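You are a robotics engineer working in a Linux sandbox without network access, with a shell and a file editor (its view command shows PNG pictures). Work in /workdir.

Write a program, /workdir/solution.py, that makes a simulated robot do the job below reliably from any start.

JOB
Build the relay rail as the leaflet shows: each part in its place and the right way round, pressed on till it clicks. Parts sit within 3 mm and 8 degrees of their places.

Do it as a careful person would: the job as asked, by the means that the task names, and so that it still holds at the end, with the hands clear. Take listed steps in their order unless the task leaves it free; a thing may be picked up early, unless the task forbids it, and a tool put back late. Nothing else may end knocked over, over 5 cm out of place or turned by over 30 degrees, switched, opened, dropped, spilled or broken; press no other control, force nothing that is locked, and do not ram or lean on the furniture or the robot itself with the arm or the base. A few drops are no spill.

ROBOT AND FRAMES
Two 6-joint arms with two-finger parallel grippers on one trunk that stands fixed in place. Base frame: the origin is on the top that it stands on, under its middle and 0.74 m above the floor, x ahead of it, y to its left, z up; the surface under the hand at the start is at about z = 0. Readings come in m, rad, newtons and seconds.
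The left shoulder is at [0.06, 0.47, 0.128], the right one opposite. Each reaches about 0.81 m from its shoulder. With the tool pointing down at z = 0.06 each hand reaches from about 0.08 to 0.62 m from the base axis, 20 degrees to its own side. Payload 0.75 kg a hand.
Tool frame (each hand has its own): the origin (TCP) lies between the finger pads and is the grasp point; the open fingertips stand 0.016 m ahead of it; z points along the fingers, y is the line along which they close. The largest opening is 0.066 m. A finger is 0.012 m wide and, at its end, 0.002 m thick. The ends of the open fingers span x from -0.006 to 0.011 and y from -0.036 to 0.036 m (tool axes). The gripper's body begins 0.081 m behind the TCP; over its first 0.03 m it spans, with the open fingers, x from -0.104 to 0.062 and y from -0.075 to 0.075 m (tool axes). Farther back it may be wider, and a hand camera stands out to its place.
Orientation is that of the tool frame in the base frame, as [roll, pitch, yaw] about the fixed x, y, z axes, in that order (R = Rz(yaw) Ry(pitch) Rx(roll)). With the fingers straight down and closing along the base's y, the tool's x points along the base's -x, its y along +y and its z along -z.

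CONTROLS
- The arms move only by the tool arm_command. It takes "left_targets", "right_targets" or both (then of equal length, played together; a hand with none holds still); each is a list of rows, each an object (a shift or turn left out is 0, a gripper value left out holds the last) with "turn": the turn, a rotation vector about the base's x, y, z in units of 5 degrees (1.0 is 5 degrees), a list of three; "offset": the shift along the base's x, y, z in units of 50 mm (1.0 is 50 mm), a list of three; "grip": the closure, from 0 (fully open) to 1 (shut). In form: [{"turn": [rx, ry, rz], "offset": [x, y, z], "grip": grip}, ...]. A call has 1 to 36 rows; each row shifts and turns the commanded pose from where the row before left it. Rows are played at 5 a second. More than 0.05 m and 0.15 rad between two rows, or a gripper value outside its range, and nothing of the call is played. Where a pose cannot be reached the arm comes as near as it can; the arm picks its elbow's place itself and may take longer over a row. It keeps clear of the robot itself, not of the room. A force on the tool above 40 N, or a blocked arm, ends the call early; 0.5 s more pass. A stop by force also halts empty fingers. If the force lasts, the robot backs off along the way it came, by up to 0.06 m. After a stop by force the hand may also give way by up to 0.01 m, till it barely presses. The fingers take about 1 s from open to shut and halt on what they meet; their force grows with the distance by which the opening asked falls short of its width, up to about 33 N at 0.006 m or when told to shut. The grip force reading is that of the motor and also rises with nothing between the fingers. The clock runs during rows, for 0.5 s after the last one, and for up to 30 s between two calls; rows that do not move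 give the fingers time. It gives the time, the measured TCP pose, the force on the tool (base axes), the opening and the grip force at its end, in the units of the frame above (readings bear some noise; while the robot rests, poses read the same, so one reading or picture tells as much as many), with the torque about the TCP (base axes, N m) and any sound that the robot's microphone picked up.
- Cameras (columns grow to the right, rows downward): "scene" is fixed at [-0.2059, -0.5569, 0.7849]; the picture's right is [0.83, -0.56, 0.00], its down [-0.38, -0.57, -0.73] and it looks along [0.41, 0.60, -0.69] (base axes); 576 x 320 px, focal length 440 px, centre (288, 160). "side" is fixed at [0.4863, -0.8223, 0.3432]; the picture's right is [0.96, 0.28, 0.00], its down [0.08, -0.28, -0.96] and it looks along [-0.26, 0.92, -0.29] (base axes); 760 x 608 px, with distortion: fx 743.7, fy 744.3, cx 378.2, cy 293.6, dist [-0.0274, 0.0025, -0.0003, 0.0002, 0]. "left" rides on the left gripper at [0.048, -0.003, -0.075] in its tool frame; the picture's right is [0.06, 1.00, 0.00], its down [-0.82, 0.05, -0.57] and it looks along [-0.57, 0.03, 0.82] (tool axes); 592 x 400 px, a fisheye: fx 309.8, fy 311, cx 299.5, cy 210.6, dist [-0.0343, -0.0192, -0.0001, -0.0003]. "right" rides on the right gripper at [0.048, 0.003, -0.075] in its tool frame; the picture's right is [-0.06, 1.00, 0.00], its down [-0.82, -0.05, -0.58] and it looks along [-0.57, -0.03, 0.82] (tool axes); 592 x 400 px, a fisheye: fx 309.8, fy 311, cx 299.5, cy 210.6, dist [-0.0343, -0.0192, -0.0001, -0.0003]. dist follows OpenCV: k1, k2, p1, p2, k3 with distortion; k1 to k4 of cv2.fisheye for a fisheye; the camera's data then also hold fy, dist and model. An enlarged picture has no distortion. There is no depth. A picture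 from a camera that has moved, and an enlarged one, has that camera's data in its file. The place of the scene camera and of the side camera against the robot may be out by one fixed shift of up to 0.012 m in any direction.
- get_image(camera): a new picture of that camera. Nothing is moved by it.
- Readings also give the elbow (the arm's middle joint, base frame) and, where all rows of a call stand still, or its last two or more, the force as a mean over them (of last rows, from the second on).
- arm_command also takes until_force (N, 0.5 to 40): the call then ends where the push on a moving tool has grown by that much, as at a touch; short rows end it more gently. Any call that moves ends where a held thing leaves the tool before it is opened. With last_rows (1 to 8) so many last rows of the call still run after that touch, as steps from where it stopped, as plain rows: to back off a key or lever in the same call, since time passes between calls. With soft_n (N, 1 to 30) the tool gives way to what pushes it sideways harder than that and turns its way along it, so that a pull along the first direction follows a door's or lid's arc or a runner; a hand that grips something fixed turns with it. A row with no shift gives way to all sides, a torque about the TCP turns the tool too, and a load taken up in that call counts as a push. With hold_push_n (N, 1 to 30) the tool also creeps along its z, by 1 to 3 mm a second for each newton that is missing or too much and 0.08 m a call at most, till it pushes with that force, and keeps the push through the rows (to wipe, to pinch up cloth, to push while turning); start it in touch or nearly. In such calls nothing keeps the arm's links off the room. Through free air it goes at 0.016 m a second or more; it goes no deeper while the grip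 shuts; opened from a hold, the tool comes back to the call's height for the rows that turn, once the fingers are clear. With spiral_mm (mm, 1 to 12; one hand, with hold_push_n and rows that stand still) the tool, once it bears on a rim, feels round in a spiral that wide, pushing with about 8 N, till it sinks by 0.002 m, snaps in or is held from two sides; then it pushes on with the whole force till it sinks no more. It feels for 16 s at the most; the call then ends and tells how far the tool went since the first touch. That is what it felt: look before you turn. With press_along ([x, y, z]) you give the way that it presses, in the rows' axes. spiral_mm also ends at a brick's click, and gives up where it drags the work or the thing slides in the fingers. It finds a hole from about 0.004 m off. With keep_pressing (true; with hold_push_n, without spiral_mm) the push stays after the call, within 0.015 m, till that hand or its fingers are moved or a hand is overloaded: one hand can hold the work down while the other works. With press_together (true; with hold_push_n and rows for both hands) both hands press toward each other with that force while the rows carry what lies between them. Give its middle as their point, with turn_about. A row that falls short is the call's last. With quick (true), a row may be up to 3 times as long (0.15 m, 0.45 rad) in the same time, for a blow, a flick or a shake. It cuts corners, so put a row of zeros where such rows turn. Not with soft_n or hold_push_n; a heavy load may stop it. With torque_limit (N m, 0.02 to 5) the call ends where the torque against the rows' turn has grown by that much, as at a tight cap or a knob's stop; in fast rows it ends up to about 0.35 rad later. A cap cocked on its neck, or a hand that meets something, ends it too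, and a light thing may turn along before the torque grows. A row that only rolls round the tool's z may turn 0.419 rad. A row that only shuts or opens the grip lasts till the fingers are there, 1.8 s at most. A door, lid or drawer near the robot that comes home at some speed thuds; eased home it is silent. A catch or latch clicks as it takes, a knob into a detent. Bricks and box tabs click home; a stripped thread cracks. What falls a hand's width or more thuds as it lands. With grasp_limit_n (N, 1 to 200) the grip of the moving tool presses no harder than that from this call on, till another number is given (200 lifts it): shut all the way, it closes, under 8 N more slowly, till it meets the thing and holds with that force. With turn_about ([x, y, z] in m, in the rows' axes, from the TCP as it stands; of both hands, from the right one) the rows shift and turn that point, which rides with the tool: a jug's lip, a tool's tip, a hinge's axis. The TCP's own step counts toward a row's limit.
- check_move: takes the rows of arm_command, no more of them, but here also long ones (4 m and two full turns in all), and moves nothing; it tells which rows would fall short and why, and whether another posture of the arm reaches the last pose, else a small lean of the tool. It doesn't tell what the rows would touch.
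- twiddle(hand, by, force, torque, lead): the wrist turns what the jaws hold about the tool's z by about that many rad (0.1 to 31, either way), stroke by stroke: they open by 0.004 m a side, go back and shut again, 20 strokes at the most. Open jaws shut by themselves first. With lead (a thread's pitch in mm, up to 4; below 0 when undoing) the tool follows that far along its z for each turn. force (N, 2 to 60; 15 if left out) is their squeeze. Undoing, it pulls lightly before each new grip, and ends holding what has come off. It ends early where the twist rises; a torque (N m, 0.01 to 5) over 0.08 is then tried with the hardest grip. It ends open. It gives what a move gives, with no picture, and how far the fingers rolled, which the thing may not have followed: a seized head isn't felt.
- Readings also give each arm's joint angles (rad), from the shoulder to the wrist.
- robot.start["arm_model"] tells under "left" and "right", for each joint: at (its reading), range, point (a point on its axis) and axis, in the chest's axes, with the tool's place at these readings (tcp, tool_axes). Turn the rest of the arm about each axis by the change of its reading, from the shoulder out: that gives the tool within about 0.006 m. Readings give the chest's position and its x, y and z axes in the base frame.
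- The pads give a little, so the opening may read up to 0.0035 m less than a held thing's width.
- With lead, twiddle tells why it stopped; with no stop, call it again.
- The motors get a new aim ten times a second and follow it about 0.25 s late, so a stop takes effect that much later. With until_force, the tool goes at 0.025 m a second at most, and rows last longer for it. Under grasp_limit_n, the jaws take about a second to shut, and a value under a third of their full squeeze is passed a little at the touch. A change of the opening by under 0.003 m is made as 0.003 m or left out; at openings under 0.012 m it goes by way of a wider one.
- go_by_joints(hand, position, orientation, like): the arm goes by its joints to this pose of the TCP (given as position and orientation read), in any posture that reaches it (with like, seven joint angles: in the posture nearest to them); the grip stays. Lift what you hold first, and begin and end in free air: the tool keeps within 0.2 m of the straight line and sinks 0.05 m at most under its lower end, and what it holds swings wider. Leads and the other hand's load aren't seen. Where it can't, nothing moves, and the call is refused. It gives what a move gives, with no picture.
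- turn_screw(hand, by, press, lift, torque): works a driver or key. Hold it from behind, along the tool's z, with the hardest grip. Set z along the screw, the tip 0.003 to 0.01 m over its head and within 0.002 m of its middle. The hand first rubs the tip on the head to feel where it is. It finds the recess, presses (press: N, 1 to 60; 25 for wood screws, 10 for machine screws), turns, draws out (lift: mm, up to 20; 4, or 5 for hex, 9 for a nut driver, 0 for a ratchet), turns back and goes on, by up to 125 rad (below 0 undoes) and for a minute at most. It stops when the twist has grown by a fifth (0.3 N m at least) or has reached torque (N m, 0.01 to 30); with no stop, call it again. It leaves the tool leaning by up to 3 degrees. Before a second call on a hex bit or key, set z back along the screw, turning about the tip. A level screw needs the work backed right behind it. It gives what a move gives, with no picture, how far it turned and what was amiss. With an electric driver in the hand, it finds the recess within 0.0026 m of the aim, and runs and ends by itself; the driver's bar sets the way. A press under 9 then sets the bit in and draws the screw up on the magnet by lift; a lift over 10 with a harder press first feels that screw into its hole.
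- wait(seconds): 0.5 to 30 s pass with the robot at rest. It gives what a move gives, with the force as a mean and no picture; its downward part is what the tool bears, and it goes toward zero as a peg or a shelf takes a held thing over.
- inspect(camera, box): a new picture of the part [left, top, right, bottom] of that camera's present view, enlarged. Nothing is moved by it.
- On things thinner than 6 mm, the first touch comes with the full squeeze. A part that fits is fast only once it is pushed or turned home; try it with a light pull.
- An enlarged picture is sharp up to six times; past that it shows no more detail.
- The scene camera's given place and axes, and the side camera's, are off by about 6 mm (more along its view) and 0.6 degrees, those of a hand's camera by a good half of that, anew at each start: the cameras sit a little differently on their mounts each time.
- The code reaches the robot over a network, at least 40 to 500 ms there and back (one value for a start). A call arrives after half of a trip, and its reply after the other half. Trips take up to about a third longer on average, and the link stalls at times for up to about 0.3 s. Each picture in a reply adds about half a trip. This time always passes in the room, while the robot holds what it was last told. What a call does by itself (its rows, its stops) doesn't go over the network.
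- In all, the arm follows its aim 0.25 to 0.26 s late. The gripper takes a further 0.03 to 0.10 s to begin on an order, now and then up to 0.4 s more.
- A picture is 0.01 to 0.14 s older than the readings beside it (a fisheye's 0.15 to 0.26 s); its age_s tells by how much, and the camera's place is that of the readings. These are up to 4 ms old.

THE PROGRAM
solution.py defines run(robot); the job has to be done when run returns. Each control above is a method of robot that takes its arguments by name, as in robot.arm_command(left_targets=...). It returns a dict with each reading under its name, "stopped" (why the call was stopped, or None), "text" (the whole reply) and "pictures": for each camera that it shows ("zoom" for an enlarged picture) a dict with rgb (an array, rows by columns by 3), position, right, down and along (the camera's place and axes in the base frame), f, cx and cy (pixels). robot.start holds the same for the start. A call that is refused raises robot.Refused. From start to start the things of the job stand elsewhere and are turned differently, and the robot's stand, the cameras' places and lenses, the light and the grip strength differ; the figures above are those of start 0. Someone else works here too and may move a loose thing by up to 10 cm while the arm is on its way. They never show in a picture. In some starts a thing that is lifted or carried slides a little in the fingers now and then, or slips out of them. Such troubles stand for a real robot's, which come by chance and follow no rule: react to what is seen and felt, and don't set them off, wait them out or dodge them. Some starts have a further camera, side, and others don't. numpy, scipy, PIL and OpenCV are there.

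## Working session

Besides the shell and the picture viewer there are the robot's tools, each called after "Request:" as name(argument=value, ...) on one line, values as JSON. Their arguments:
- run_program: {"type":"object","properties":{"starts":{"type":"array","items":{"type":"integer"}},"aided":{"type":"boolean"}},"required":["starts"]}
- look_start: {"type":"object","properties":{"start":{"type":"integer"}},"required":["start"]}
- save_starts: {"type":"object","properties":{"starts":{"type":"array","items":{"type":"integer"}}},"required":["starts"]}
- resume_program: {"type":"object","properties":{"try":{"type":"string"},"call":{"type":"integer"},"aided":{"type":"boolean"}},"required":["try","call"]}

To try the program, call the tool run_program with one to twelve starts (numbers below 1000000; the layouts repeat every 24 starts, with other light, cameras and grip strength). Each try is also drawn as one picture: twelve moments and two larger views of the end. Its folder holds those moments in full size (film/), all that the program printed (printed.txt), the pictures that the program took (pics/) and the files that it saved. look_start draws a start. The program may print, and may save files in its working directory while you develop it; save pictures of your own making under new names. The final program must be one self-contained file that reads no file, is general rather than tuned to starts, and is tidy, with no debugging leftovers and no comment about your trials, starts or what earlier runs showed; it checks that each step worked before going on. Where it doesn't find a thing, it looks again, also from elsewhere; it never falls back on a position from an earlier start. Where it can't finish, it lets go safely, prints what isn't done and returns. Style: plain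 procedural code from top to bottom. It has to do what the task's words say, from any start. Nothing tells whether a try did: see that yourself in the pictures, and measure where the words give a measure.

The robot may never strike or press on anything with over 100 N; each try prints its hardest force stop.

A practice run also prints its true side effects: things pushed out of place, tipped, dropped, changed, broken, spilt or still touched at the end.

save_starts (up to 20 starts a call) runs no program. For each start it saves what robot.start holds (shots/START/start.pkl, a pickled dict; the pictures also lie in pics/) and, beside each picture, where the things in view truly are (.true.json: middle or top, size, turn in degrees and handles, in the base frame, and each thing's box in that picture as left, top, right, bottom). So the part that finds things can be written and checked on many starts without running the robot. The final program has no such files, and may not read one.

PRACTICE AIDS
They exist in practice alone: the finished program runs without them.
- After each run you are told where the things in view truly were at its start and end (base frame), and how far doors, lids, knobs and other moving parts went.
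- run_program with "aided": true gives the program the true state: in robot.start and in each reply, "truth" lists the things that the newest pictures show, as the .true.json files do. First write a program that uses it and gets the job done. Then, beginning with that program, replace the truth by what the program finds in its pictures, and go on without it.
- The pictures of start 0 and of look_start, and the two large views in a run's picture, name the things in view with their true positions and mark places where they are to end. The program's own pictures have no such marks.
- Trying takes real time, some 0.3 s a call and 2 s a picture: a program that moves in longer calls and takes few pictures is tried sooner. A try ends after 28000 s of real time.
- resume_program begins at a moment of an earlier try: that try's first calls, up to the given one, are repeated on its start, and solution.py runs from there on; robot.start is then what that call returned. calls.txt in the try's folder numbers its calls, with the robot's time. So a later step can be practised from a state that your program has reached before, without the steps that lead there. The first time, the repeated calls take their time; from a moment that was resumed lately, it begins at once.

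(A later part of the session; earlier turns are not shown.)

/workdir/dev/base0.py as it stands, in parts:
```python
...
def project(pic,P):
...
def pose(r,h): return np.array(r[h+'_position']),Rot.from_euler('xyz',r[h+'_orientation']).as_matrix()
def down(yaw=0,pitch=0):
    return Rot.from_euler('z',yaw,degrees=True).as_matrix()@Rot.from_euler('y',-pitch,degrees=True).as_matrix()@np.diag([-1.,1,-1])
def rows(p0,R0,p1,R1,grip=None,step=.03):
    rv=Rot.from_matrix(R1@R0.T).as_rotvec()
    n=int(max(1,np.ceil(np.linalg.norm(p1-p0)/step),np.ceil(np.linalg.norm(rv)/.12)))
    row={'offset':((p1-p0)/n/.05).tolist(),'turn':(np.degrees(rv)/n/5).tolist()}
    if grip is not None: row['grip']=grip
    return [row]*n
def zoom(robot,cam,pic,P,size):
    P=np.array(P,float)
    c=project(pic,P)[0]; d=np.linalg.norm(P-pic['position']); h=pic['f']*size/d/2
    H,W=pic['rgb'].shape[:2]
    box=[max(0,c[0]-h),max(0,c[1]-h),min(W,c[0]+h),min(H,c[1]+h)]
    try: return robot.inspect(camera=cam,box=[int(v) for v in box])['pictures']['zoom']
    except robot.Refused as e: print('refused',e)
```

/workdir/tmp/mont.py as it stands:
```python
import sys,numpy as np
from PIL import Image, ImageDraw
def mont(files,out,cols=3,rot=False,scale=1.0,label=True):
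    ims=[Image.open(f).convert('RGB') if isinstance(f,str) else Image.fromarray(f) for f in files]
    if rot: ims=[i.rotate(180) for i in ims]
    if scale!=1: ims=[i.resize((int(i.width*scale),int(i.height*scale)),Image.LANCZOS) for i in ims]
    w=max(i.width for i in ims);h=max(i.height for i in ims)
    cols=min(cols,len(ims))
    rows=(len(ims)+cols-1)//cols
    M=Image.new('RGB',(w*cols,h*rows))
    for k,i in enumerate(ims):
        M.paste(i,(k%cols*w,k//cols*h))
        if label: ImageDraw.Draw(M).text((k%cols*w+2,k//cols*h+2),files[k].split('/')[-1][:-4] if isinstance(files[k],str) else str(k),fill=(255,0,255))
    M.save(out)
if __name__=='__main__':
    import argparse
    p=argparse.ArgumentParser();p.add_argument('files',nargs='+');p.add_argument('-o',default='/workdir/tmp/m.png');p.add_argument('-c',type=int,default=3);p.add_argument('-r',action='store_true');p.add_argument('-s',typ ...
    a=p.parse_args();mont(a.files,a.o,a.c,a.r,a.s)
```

```bash
cd /workdir; python3 - <<'E'
import pickle,sys
sys.path.insert(0,'tmp')
from mont import mont
p,out,tiles=pickle.load(open('runs/007_start0/zooms.pkl','rb'))
print(out[0][1]['rgb'].shape)
mont([z['rgb'] for t,z in out[:14]]+[tiles[6]['rgb'],tiles[7]['rgb']],'tmp/m.png',4,scale=0.62)
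E
```

```text
(607, 760, 3)
```

View /workdir/tmp/m.png

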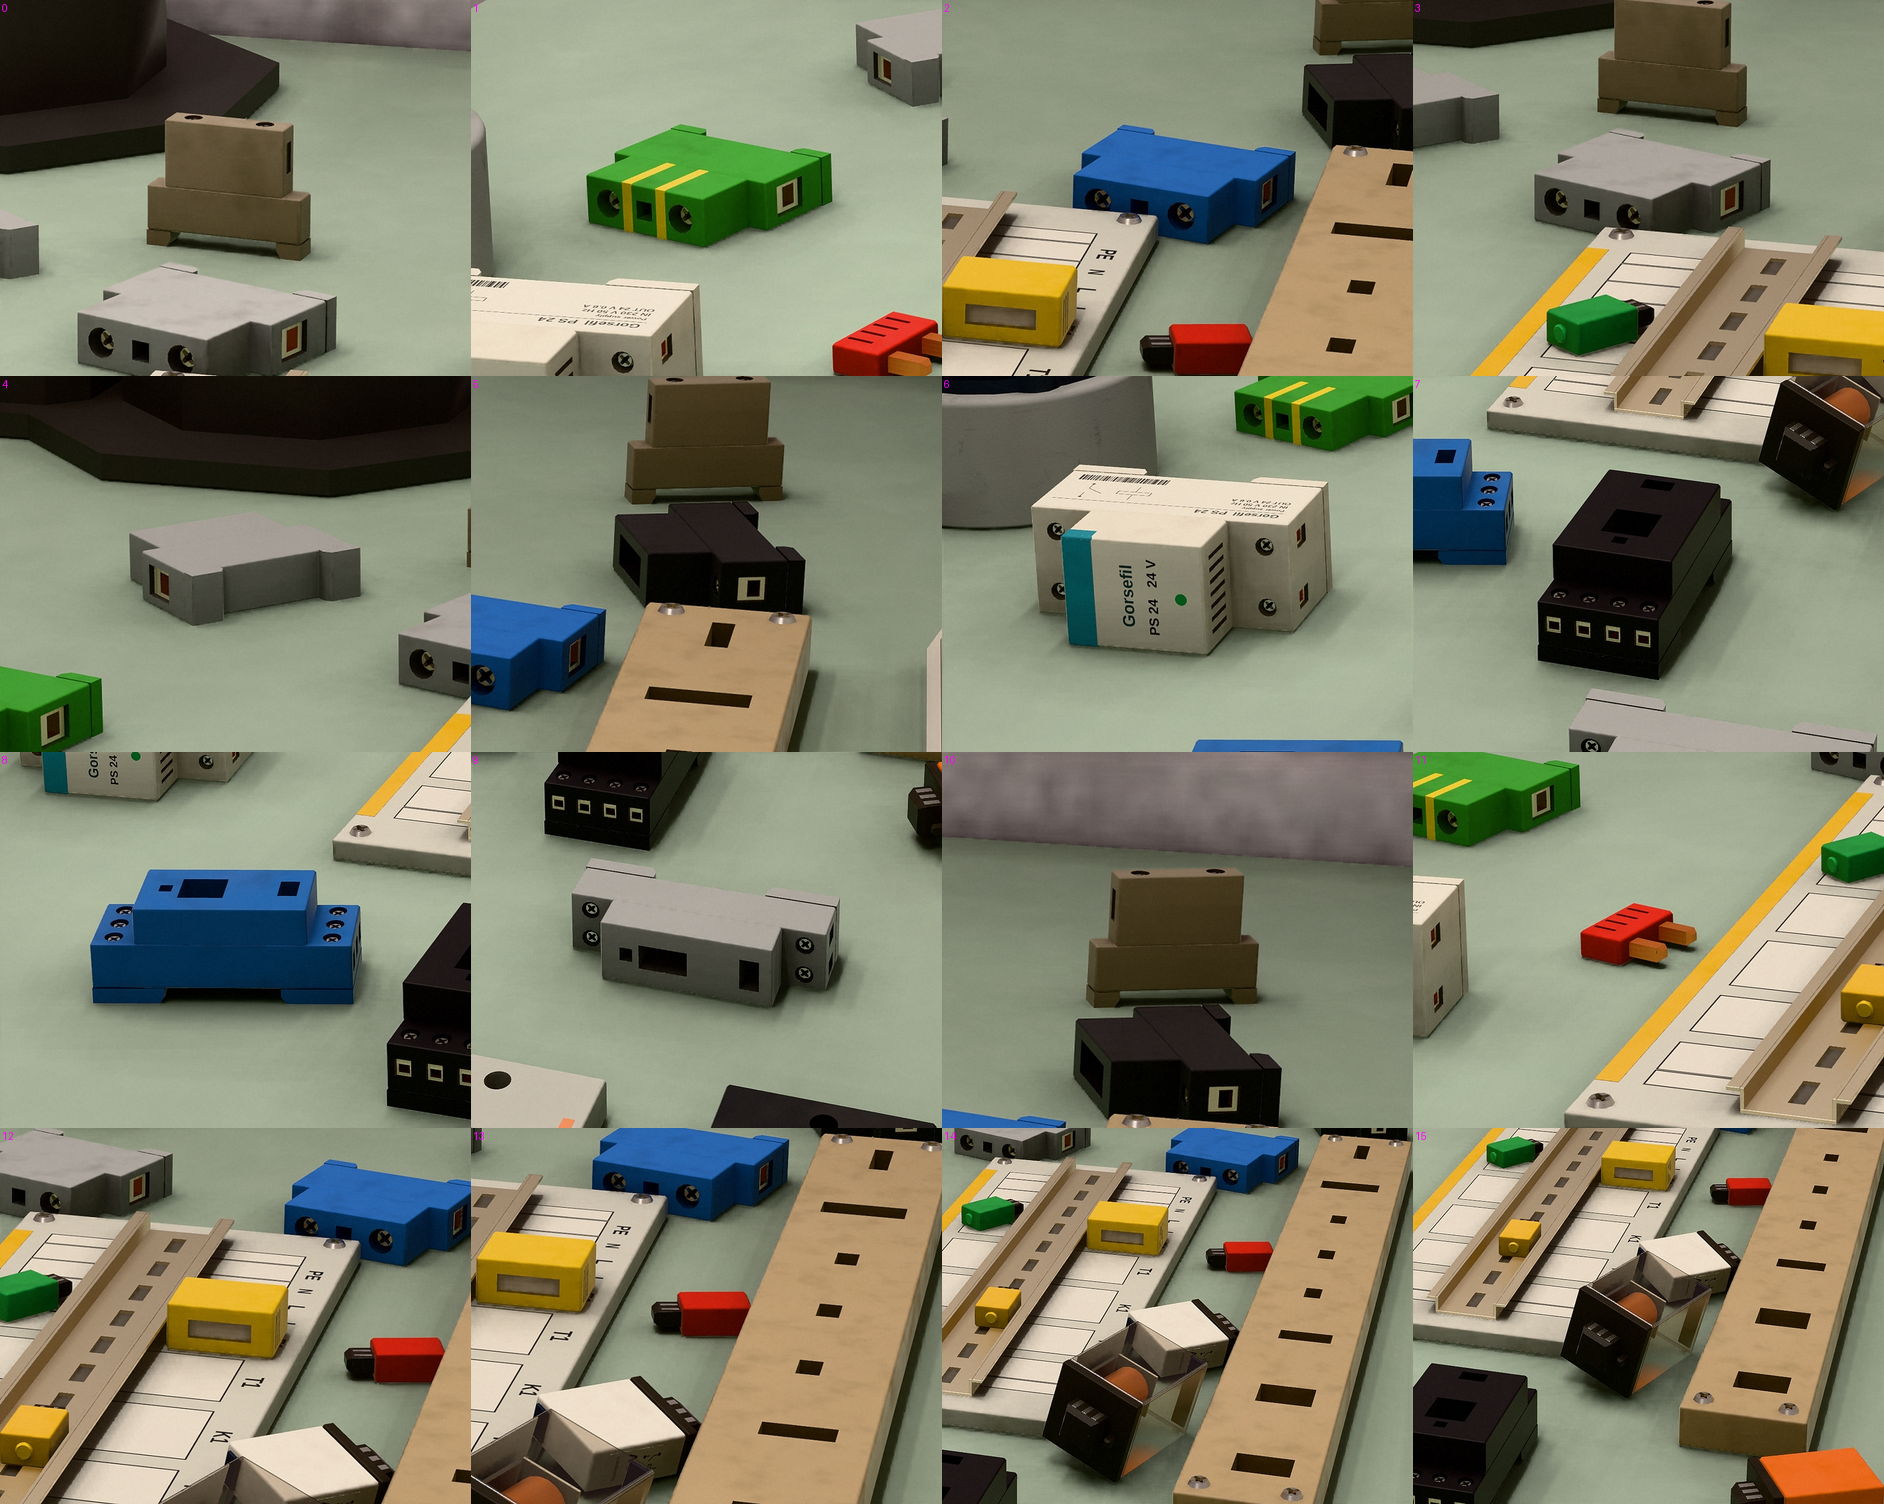

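```bash
cd /workdir; python3 - <<'E'
import pickle,sys,numpy as np,cv2
sys.path.insert(0,'tmp');sys.path.insert(0,'dev')
from mont import mont
from base0 import project
p,out,tiles=pickle.load(open('runs/007_start4/zooms.pkl','rb'))
ims=[]
for t,z in out:
    yaw=np.radians(t['yaw']);c=np.array(t['centre']);
    S=5;n=50
    a,b=np.meshgrid(np.arange(-n*S,n*S)/S/1000,-np.arange(-n*S,n*S)/S/1000)
    e2=np.array([np.cos(yaw),np.sin(yaw),0]);e1=np.array([np.sin(yaw),-np.cos(yaw),0])
    P=np.r_[c[:2],t['foot_top_z'][1]]+a[...,None]*e1+b[...,None]*e2
    uv=project(z,P.reshape(-1,3)).reshape(*a.shape,2).astype(np.float32)
    im=cv2.remap(z['rgb'],uv[...,0],uv[...,1],cv2.INTER_CUBIC)
    im=(255*(im/255)**.7).astype(np.uint8)
    ims.append(im)
mont([ims[i] for i in (0,1,3,5,6,7,8,9,11,12,13,14)],'tmp/m.png',4)
E
```

```text
(no output)
```

View /workdir/tmp/m.png

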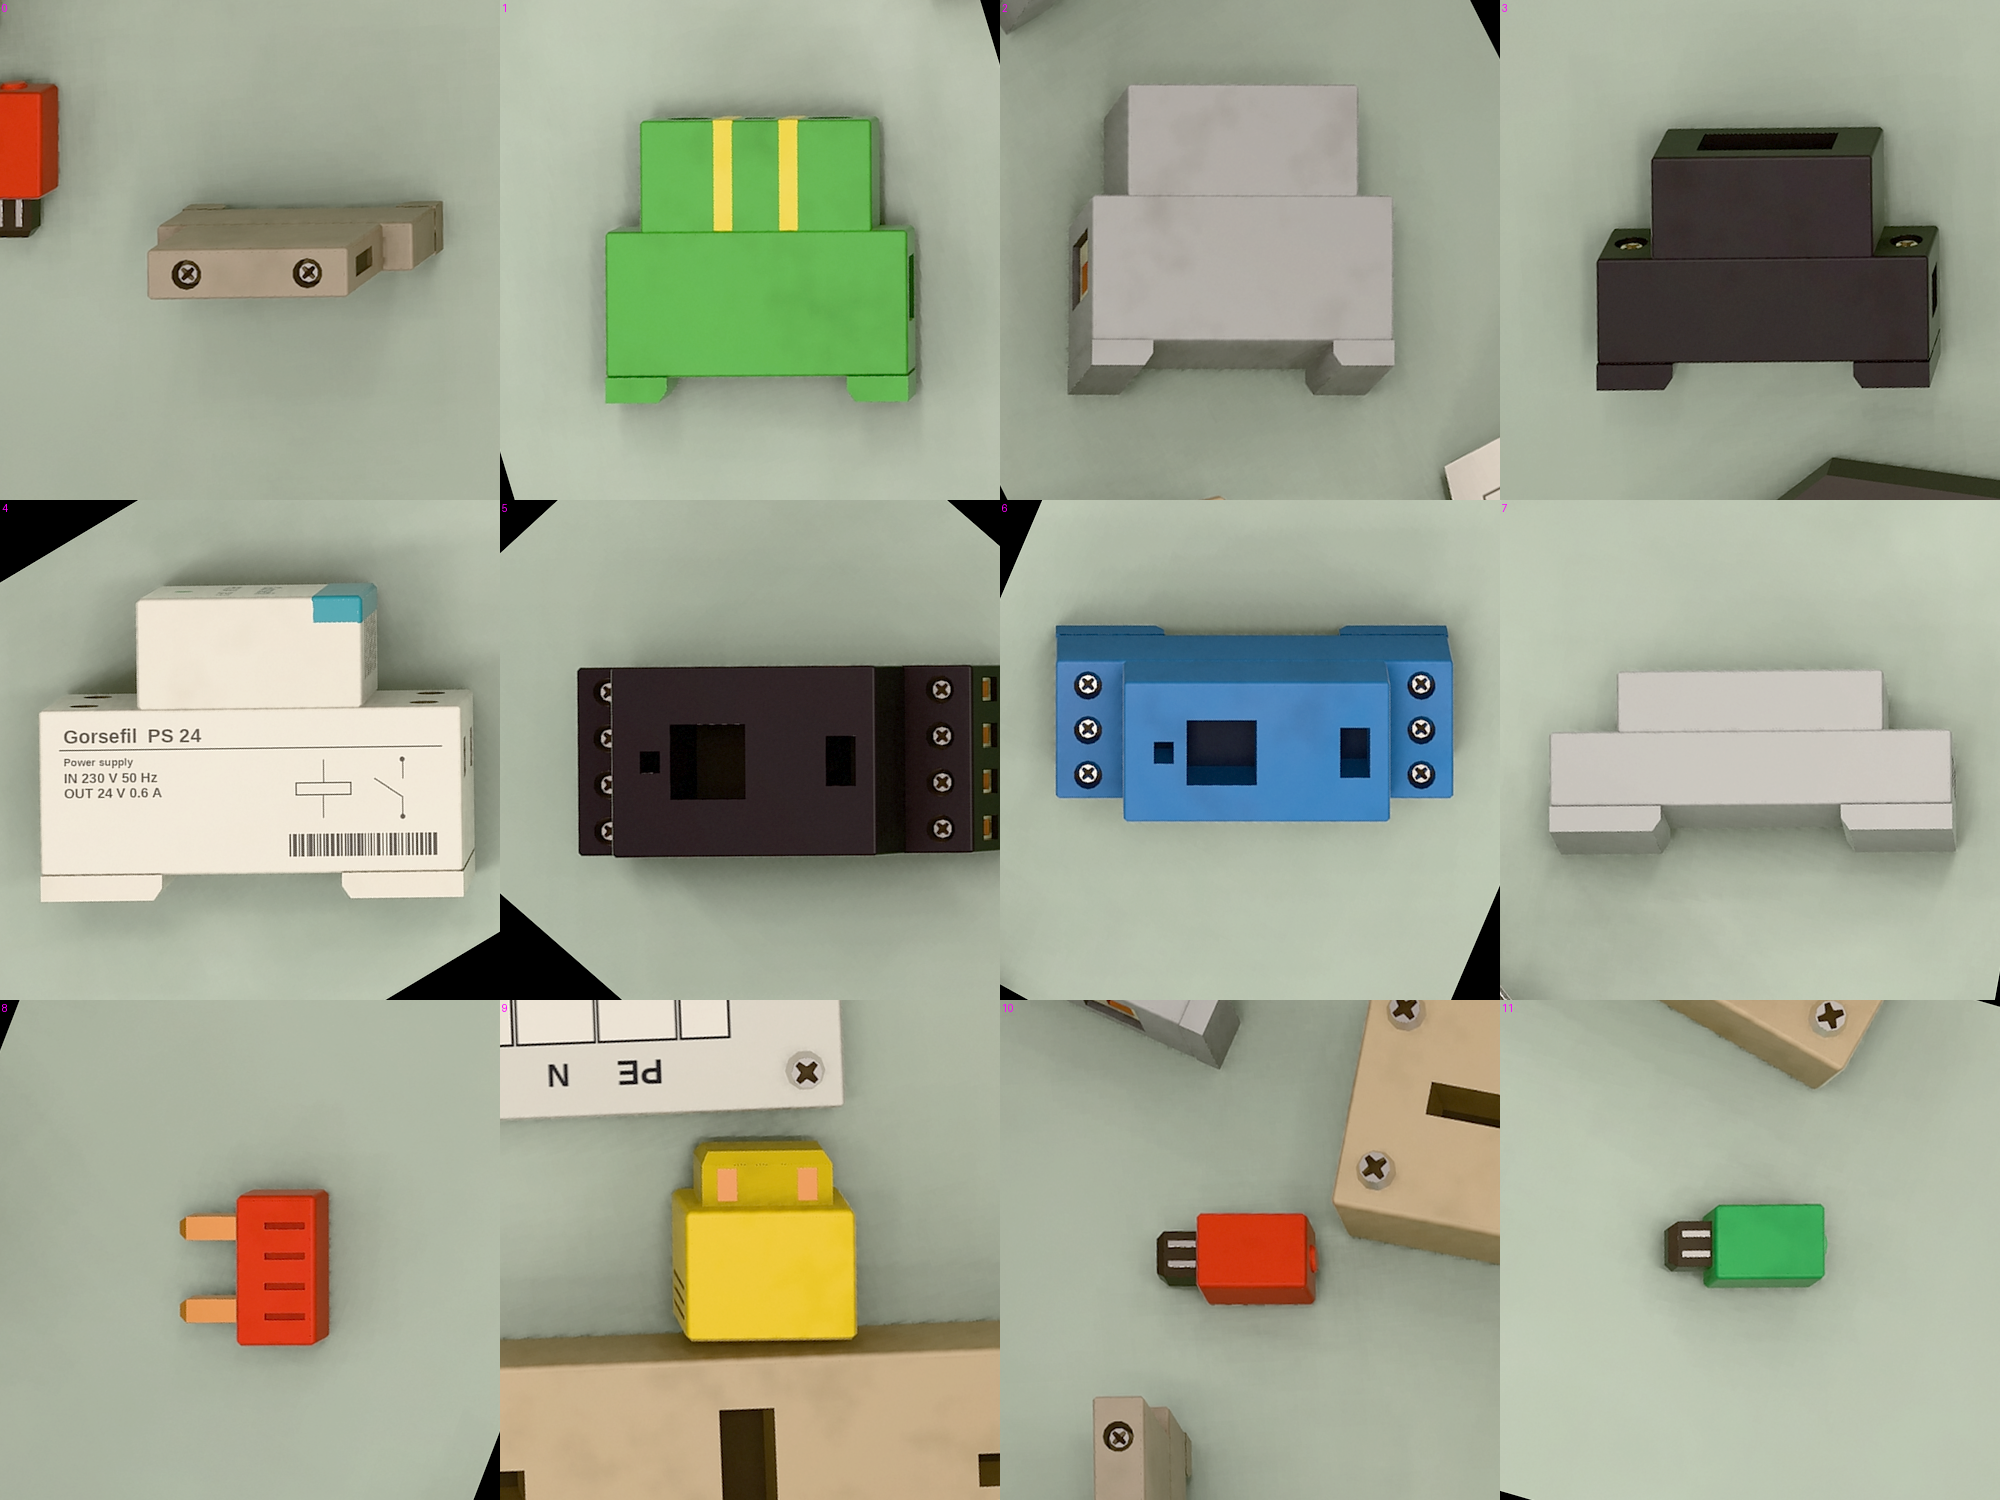

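```bash
cd /workdir; python3 - <<'E'
import pickle,sys,numpy as np,cv2
sys.path.insert(0,'tmp');sys.path.insert(0,'dev')
from mont import mont
from base0 import project
ims=[]
for s in (0,3,4,7):
    p,out,tiles=pickle.load(open(f'runs/007_start{s}/zooms.pkl','rb'))
    # stitch in the pinhole frame
    c=np.array([.35,-.15,.015]);d=c-p['position'];z=d@p['along'];f=z*4000
    x0,y0=d@p['right']/z,d@p['down']/z
    u,v=np.meshgrid((np.arange(1000)-500)/f+x0,(np.arange(700)-350)/f+y0)
    M=np.zeros((700,1000,3),np.uint8);best=np.full((700,1000),1e9)
    for t in tiles:
        a=(u*t['f']+t['cx']).astype(np.float32);b=(v*t['f']+t['cy']).astype(np.float32);H,W=t['rgb'].shape[:2]
        dd=np.maximum(abs(a/W-.5),abs(b/H-.5));m=(dd<best)&(dd<.5)
        M[m]=cv2.remap(t['rgb'],a,b,cv2.INTER_CUBIC)[m];best[m]=dd[m]
    ims.append((255*(M/255)**.7).astype(np.uint8))
mont(ims,'tmp/m.png',2)
E
```

```text
(no output)
```

View /workdir/tmp/m.png

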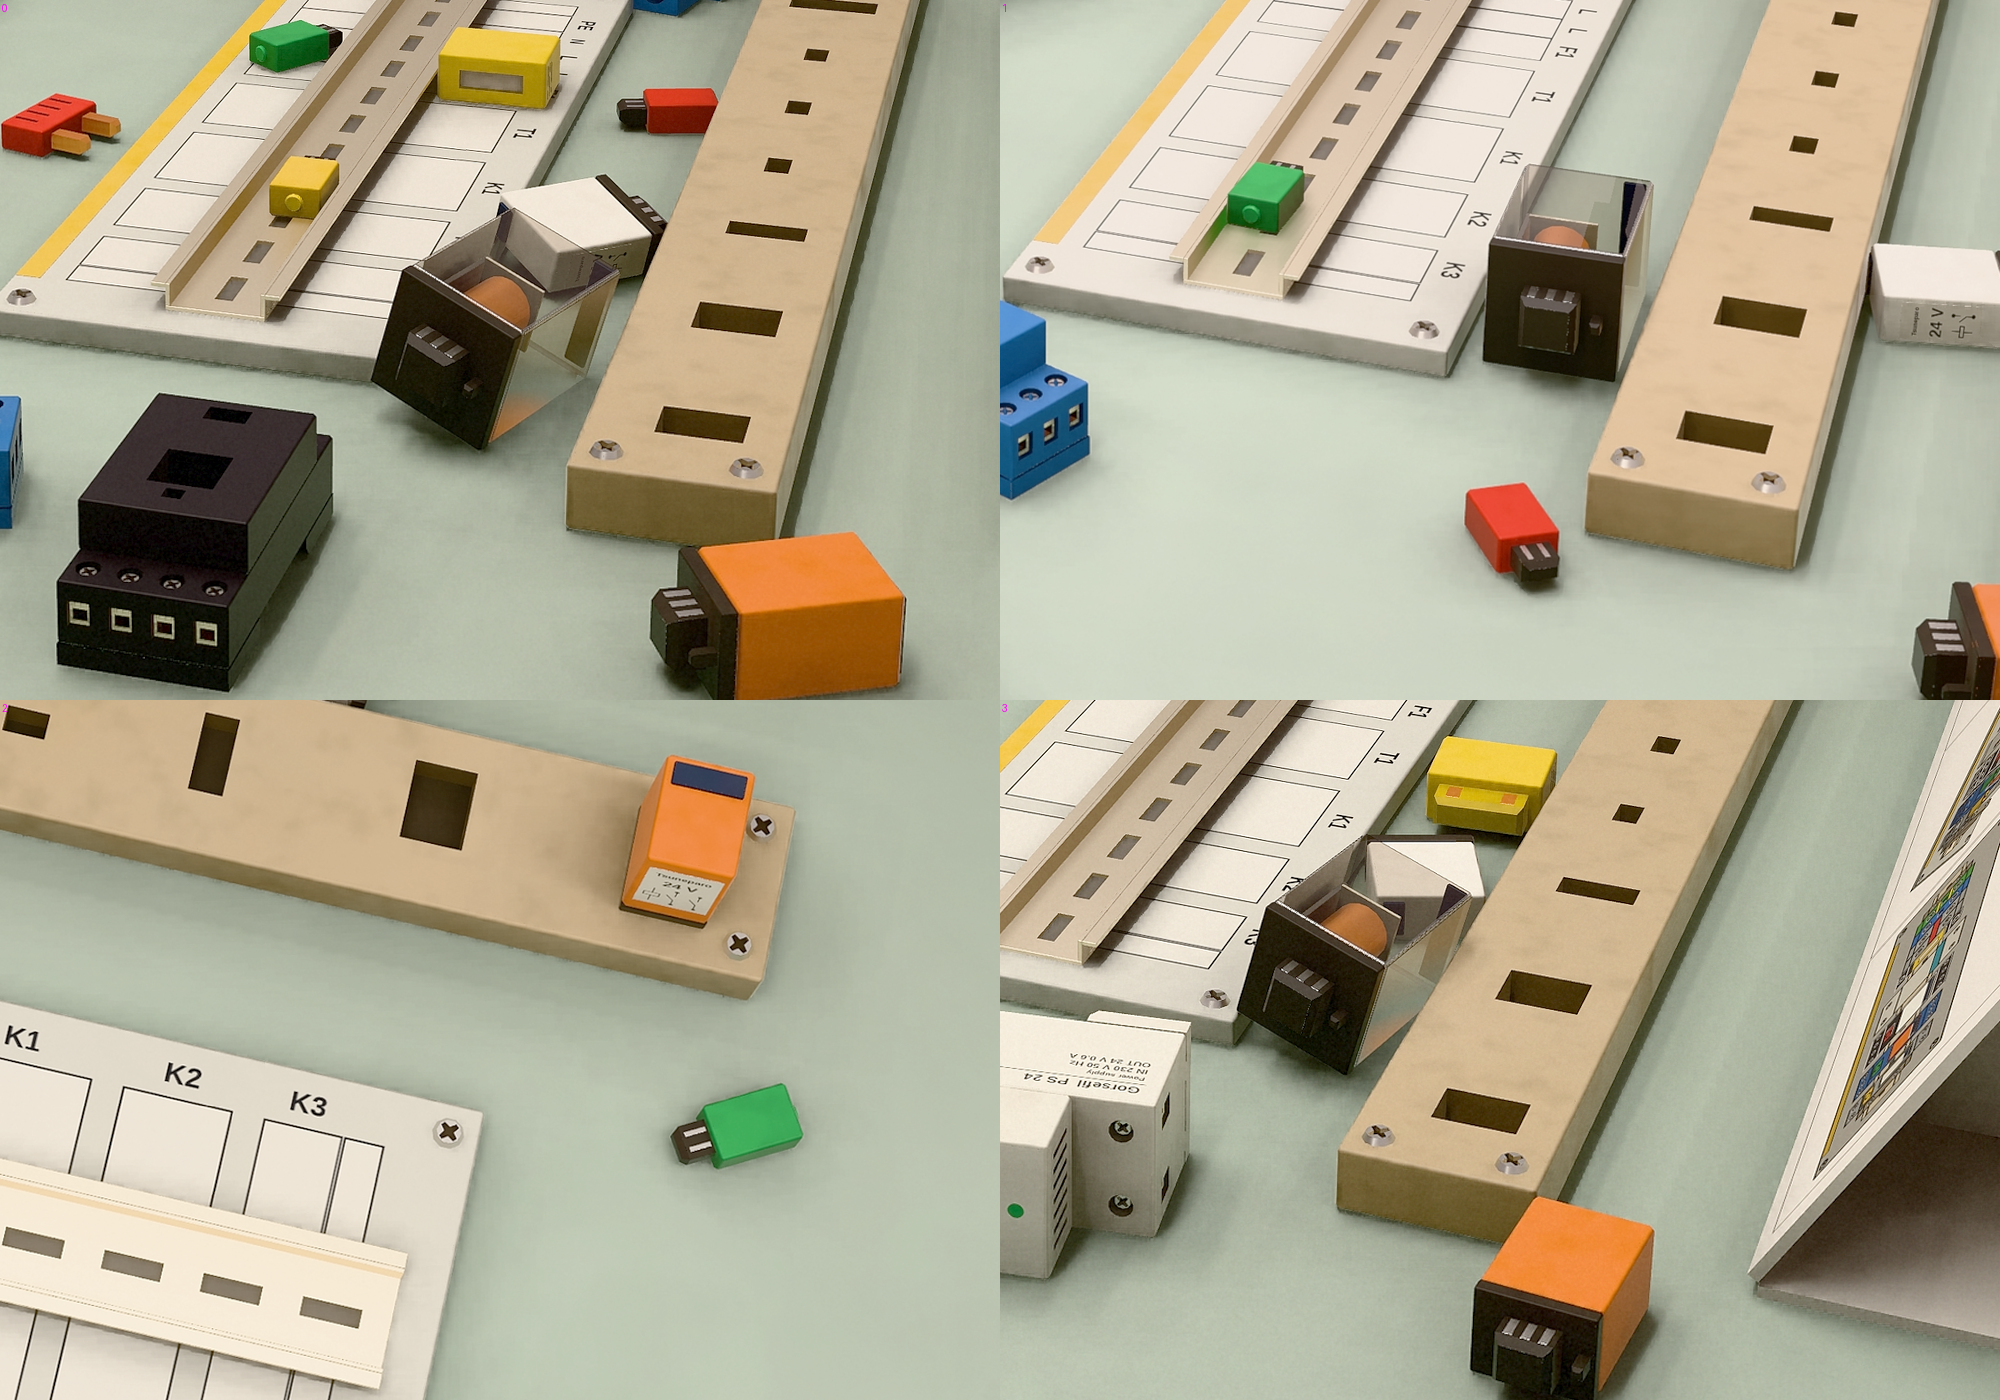

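```bash
cd /workdir
python3 - <<'E'
import pickle,numpy as np
from scipy.spatial.transform import Rotation as Rot
np.set_printoptions(precision=4,suppress=True)
for h in ('left','right'):
  acc=[]
  for st in range(24):
    m=pickle.load(open(f'shots/{st}/start.pkl','rb'))['arm_model'][h]
    P=np.array(m['point']+[m['tcp']]);A=np.array(m['axis']);T=np.array(m['tool_axes'])
    for j in range(7):
        if j==2: continue
        R=Rot.from_rotvec(-A[j]/np.linalg.norm(A[j])*m['at'][j]).as_matrix()
        P[j+1:]=(P[j+1:]-P[j])@R.T+P[j];A[j+1:]=A[j+1:]@R.T;T=T@R.T
    acc.append(np.vstack([P,A,T]))
  print(h);print(np.round(np.mean(acc,0),5).tolist());print(np.std(acc,0).max())
E
```

```text
left
[[0.06, 0.47, -0.048], [0.06, 0.47, -0.0], [0.06, 0.47, -0.0], [0.11956, 0.47, 0.30004], [0.11956, 0.47, 0.50003], [0.11957, 0.47, 0.60002], [0.11956, 0.47001, 0.70476], [0.1195, 0.47, 0.79976], [0.0, 0.0, -1.0], [1e-05, 1.0, 0.0], [0.0, 0.0, 0.0], [1e-05, 1.0, 0.0], [-1e-05, -1e-05, -1.0], [1e-05, 0.99999, -1e-05], [-3e-05, -2e-05, -1.00001], [1.0, -0.00082, 0.00076], [0.00082, 1.0, -1e-05], [-0.00076, 1e-05, 1.00001]]
0.00010192103430490228
right
[[0.06, -0.47, -0.048], [0.06, -0.47, -0.0], [0.06, -0.47, -0.0], [0.11954, -0.47, 0.30003], [0.11954, -0.47, 0.50003], [0.11954, -0.46999, 0.60002], [0.11953, -0.46999, 0.70477], [0.11946, -0.47001, 0.79977], [0.0, 0.0, 1.0], [1e-05, 1.0, 0.0], [0.0, 0.0, 0.0], [1e-05, 1.0, -0.0], [2e-05, -0.0, 1.0], [1e-05, 1.00001, -1e-05], [1e-05, -0.0, 1.0], [1.0, 0.00078, 0.00078], [-0.00078, 1.00001, 1e-05], [-0.00078, 0.0, 1.0]]
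0.00012878303076585302
```

```bash
cd /workdir; cat >> dev/base0.py <<'E'
SH={'left':np.array([.06,.47,.128]),'right':np.array([.06,-.47,.128])}
SG={'left':np.array([-1,1,1,-1,1,-1.]),'right':np.ones(6)}
LO=np.array([-3.054,-1.815,.035,-3.054,-1.833,-3.054]);HI=np.array([3.054,1.2217,3.107,3.054,2.199,3.054])
def Rz(a): c,s=np.cos(a),np.sin(a);return np.array([[c,-s,0],[s,c,0],[0,0,1.]])
def Ry(a): c,s=np.cos(a),np.sin(a);return np.array([[c,0,s],[0,1.,0],[-s,0,c]])
def Rx(a): c,s=np.cos(a),np.sin(a);return np.array([[1.,0,0],[0,c,-s],[0,s,c]])
def joints(r,h): return np.array(r[h+'_joint angles'])[[0,1,3,4,5,6]]*SG[h]
def fk(q,h):
    R1=Rz(q[0])@Ry(q[1]);e=SH[h]+R1@[.05955,0,.3];R2=R1@Ry(q[2]);w=e+R2[:,2]*.3
    R=R2@Rz(q[3])@Ry(q[4])@Rz(q[5]);return w+R[:,2]*.19975,R
def ik(p,R,h):
    w=p-R[:,2]*.19975-SH[h];q0=np.arctan2(w[1],w[0]);r=np.hypot(w[0],w[1]);d=np.linalg.norm(w);L=np.hypot(.05955,.3);o=np.arctan2(.05955,.3)
    c=(d*d-L*L-.09)/(.6*L)
    if abs(c)>1: return None
    b=np.arccos(c);q1=np.arctan2(r,w[2])-np.arctan2(.3*np.sin(b),L+.3*c)-o;q2=b+o
    M=(Rz(q0)@Ry(q1+q2)).T@R
    q=np.array([q0,q1,q2,np.arctan2(M[1,2],M[0,2]),np.arccos(np.clip(M[2,2],-1,1)),np.arctan2(M[2,1],-M[2,0])])
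    return q if np.all(q>LO+.03) and np.all(q<HI-.03) else None
E
cat dev/base0.py > solution.py; cat >> solution.py <<'E'
def run(robot):
    r=robot.start;log=[];shots=[]
    cmd={h:pose(r,h) for h in SH}
    def go(h,p,R,tag='',**kw):
        rs=rows(*cmd[h],np.array(p,float),R);cmd[h]=(np.array(p,float),R)
        r=robot.arm_command(**{h+'_targets':rs},**kw)
        r.pop('truth',None);log.append((h,tag,cmd[h],r))
        if r['stopped'] or 'reach' in r['text']: print(tag,r['text'])
        return r
    go('right',[.25,-.6,.3],down());go('left',[.28,.5,.3],down())
    g=robot.get_image(camera='side');p=g['pictures']['side']
    tiles=[zoom(robot,'side',p,[x,y,0.01],.17) for x in (.24,.36) for y in (.2,.08,-.04,-.16)]
    rng=np.random.default_rng(int(1000*abs(r['left_position'][0])))
    for h,s in (('left',1),('right',-1)):
        P=np.array([.27,.06*s,.13]);R=down(90*(s>0))
        go(h,P,R,'first')
        for ax in range(3):
            for d in [1]*6+[-1]*8:
                P=P+np.eye(3)[ax]*.001*d;go(h,P,R,f'step{ax}')
        for k in range(3): go(h,P,R,'zero')
        n=0;q=ik(*cmd[h],h)
        while n<30:
            R=Rot.from_rotvec(np.r_[rng.uniform(-.7,.7,2),0]).as_matrix()@down(rng.uniform(-180,180))
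            T=np.array([.27,rng.uniform(-.06,.06),0]);v=R@np.array([-.2,0,.98]);c=T-v*rng.uniform(.24,.36)
            P=c-R@np.array([.048,0,-.075])
            if P[2]<.12 or P[0]>.36 or v[2]>-.7: continue
            w=P-R[:,2]*.15
            if w[0]>.36 or np.hypot(w[0],w[1])<.2: continue
            rv=Rot.from_matrix(R@cmd[h][1].T).as_rotvec();qs=[q]
            for t in np.linspace(0,1,20):
                qs.append(ik(cmd[h][0]*(1-t)+P*t,Rot.from_rotvec(rv*t).as_matrix()@cmd[h][1],h))
                if qs[-1] is None or abs(qs[-1]-qs[-2]).max()>.5 or qs[-1][2]<.45: break
            else:
                q=qs[-1];r=go(h,P,R,'cal');n+=1
                r=robot.wait(seconds=.5);r.pop('truth',None);log.append((h,'wait',cmd[h],r))
                pic=robot.get_image(camera=h)['pictures'][h]
                shots.append((h,r,pic,zoom(robot,h,pic,T,.22)))
        go(h,[.27,.2*s,.2],down(0));go(h,[.28,.5*s,.3],down(0))
    pickle.dump((p,tiles,log,shots),open('cal.pkl','wb'))
E
```

```text
(no output)
```

Request:
run_program(starts=[4,7], aided=true)

```text
start 4: the program ran to its end; ended at 384 s after 347 calls; force stops 0; side effects: none; picture: runs/008_start4/film.png
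truly, at the start (base frame, m): end stop middle [0.308, 0.234, 0.021], turned -79.0 degrees; earth terminal middle [0.146, 0.004, 0.008], turned -93.0 degrees; neutral terminal middle [0.076, 0.209, 0.008], turned -35.0 degrees; line terminal middle [0.445, 0.263, 0.008], turned 77.0 degrees; line terminal middle [0.433, 0.352, 0.008], turned 109.0 degrees; fuse terminal middle [0.12, 0.327, 0.009], turned -82.0 degrees; rail power supply middle [0.075, -0.196, 0.018], turned 163.0 degrees; rail socket middle [0.458, -0.353, 0.016], turned -125.0 degrees; rail socket middle [0.271, -0.348, 0.016], turned 127.0 degrees; rail socket middle [0.186, -0.259, 0.01], turned -66.0 degrees; end stop middle [0.292, 0.333, 0.021], turned -106.0 degrees; terminal bridge middle [0.216, 0.295, 0.005], turned -55.0 degrees; fuse carrier middle [0.36, 0.134, 0.008], turned 178.0 degrees; lamp module middle [0.371, 0.232, 0.005], turned 11.0 degrees; lamp module middle [0.345, -0.213, 0.005], turned 30.0 degrees; lamp module middle [0.095, -0.056, 0.005], turned 93.0 degrees
truly, at the end (base frame, m): end stop middle [0.308, 0.234, 0.021], turned -79.0 degrees; earth terminal middle [0.146, 0.004, 0.008], turned -93.0 degrees; neutral terminal middle [0.076, 0.209, 0.008], turned -35.0 degrees; line terminal middle [0.445, 0.263, 0.008], turned 77.0 degrees; line terminal middle [0.433, 0.352, 0.008], turned 109.0 degrees; fuse terminal middle [0.12, 0.327, 0.009], turned -82.0 degrees; rail power supply middle [0.075, -0.196, 0.018], turned 163.0 degrees; rail socket middle [0.458, -0.353, 0.016], turned -125.0 degrees; rail socket middle [0.271, -0.348, 0.016], turned 127.0 degrees; rail socket middle [0.186, -0.259, 0.01], turned -66.0 degrees; end stop middle [0.292, 0.333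, 0.021], turned -106.0 degrees; terminal bridge middle [0.216, 0.295, 0.005], turned -55.0 degrees; fuse carrier middle [0.36, 0.134, 0.008], turned 178.0 degrees; lamp module middle [0.371, 0.232, 0.005], turned 11.0 degrees; lamp module middle [0.345, -0.213, 0.005], turned 30.0 degrees; lamp module middle [0.095, -0.056, 0.005], turned 93.0 degrees
0.017, 1.843, -0.611]
right_elbow: [0.013, -0.436, 0.4279]
left joints allow a turn about the tool's z of: [2.094, -4.014]
the left upper arm leant on something, up to 45 N
chest position: [0.0001, 0.0, 0.1281]
chest axes: [[1.0, -0.0001, 0.0], [0.0001, 1.0, 0.0002], [0.0, -0.0002, 1.0]]
hardest press of base, trunk or arm so far: 44 N
stops so far: 1
stopped in row 11 (left hand): the arm was blocked (upper arm on something outside); the commanded pose is now the measured one
cal time_s: 168.2
left_position: [0.2081, 0.161, 0.191]
left_orientation: [2.763, -0.564, -0.115]
left_ft_force: [-0.3, 2.4, -4.4]
left_wrist_torque: [-0.26, -0.12, -0.16]
left_opening: 0.0659
left_grip_force: 0.2
left_joint angles: [1.318, -0.386, 0.0, 2.227, -0.494, 0.773, -1.785]
left_elbow: [0.0459, 0.526, 0.428]
right_position: [0.2485, -0.6001, 0.3051]
right_orientation: [3.119, -0.001, 3.137]
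right_ft_force: [0.8, -0.3, 1.8]
right_wrist_torque: [0.04, 0.17, -0.03]
right_opening: 0.0659
right_grip_force: 0.1
right_joint angles: [-0.62, -0.387, 0.0, 1.7, 0.017, 1.843, -0.611]
right_elbow: [0.013, -0.436, 0.4279]
left joints allow a turn about the tool's z of: [1.222, -4.712]
the left upper arm leant on something, up to 39 N
chest position: [0.0001, 0.0, 0.1281]
chest axes: [[1.0, 0.0, 0.0], [0.0, 1.0, 0.0001], [0.0, -0.0001, 1.0]]
hardest press of base, trunk or arm so far: 44 N
stops so far: 2
stopped in row 8 (left hand): the arm was blocked (upper arm on something outside); the commanded pose is now the measured one
cal time_s: 175.5
left_position: [0.3725, 0.0631, 0.2456]
left_orientation: [-3.011, 0.386, 0.911]
left_ft_force: [-3.2, 3.5, -0.3]
left_wrist_torque: [-0.2, -0.28, 0.17]
left_opening: 0.0659
left_grip_force: 0.0
left_joint angles: [0.766, 0.82, 0.0, 0.265, 0.463, 2.105, -1.262]
left_elbow: [0.247, 0.2901, 0.289]
left hand out of reach, approached as far as the arm can: row 4 (row 4: the arm is stretched; short by 0.011 m and 0.105 rad)
right_position: [0.2485, -0.6002, 0.3051]
right_orientation: [3.119, -0.001, 3.137]
right_ft_force: [0.4, -0.4, 1.9]
right_wrist_torque: [0.01, 0.15, -0.01]
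right_opening: 0.0659
right_grip_force: 0.0
right_joint angles: [-0.62, -0.387, 0.0, 1.7, 0.017, 1.843, -0.611]
right_elbow: [0.013, -0.436, 0.4279]
left joints allow a turn about the tool's z of: [1.745, -4.189]
chest position: [0.0001, 0.0, 0.1281]
chest axes: [[1.0, 0.0, 0.0], [0.0, 1.0, 0.0], [0.0, 0.0, 1.0]]
hardest press of base, trunk or arm so far: 44 N
stops so far: 2

start 7: the program ran to its end; ended at 398 s after 347 calls; force stops 0; side effects: none; picture: runs/008_start7/film.png
truly, at the start (base frame, m): end stop middle [0.192, 0.344, 0.021], turned -59.0 degrees; earth terminal middle [0.102, -0.017, 0.008], turned -173.0 degrees; neutral terminal middle [0.296, 0.24, 0.008], turned 130.0 degrees; line terminal middle [0.21, 0.251, 0.008], turned -108.0 degrees; line terminal middle [0.052, 0.108, 0.008], turned -23.0 degrees; fuse terminal middle [0.396, 0.275, 0.009], turned 72.0 degrees; rail power supply middle [0.254, -0.237, 0.018], turned -82.0 degrees; rail socket middle [0.217, -0.352, 0.016], turned 21.0 degrees; rail socket middle [0.415, -0.332, 0.016], turned -37.0 degrees; rail socket middle [0.078, -0.123, 0.01], turned 78.0 degrees; end stop middle [0.364, 0.356, 0.021], turned -90.0 degrees; terminal bridge middle [0.126, 0.103, 0.005], turned 69.0 degrees; fuse carrier middle [0.31, -0.001, 0.008], turned -85.0 degrees; lamp module middle [0.316, -0.322, 0.005], turned 61.0 degrees; lamp module middle [0.277, 0.349, 0.005], turned 69.0 degrees; lamp module middle [0.121, 0.163, 0.005], turned 42.0 degrees
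truly, at the end (base frame, m): end stop middle [0.192, 0.344, 0.021], turned -59.0 degrees; earth terminal middle [0.102, -0.017, 0.008], turned -173.0 degrees; neutral terminal middle [0.296, 0.24, 0.008], turned 130.0 degrees; line terminal middle [0.21, 0.251, 0.008], turned -108.0 degrees; line terminal middle [0.052, 0.108, 0.008], turned -23.0 degrees; fuse terminal middle [0.396, 0.275, 0.009], turned 72.0 degrees; rail power supply middle [0.254, -0.237, 0.018], turned -82.0 degrees; rail socket middle [0.217, -0.352, 0.016], turned 21.0 degrees; rail socket middle [0.415, -0.332, 0.016], turned -37.0 degrees; rail socket middle [0.078, -0.123, 0.01], turned 78.0 degrees; end stop middle [0.364, 0.356, 0.021], turned -90.0 degrees; terminal bridge middle [0.126, 0.103, 0.005], turned 69.0 degrees; fuse carrier middle [0.31, -0.001, 0.008], turned -85.0 degrees; lamp module middle [0.316, -0.322, 0.005], turned 61.0 degrees; lamp module middle [0.277, 0.349, 0.005], turned 69.0 degrees; lamp module middle [0.121, 0.163, 0.005], turned 42.0 degrees
```

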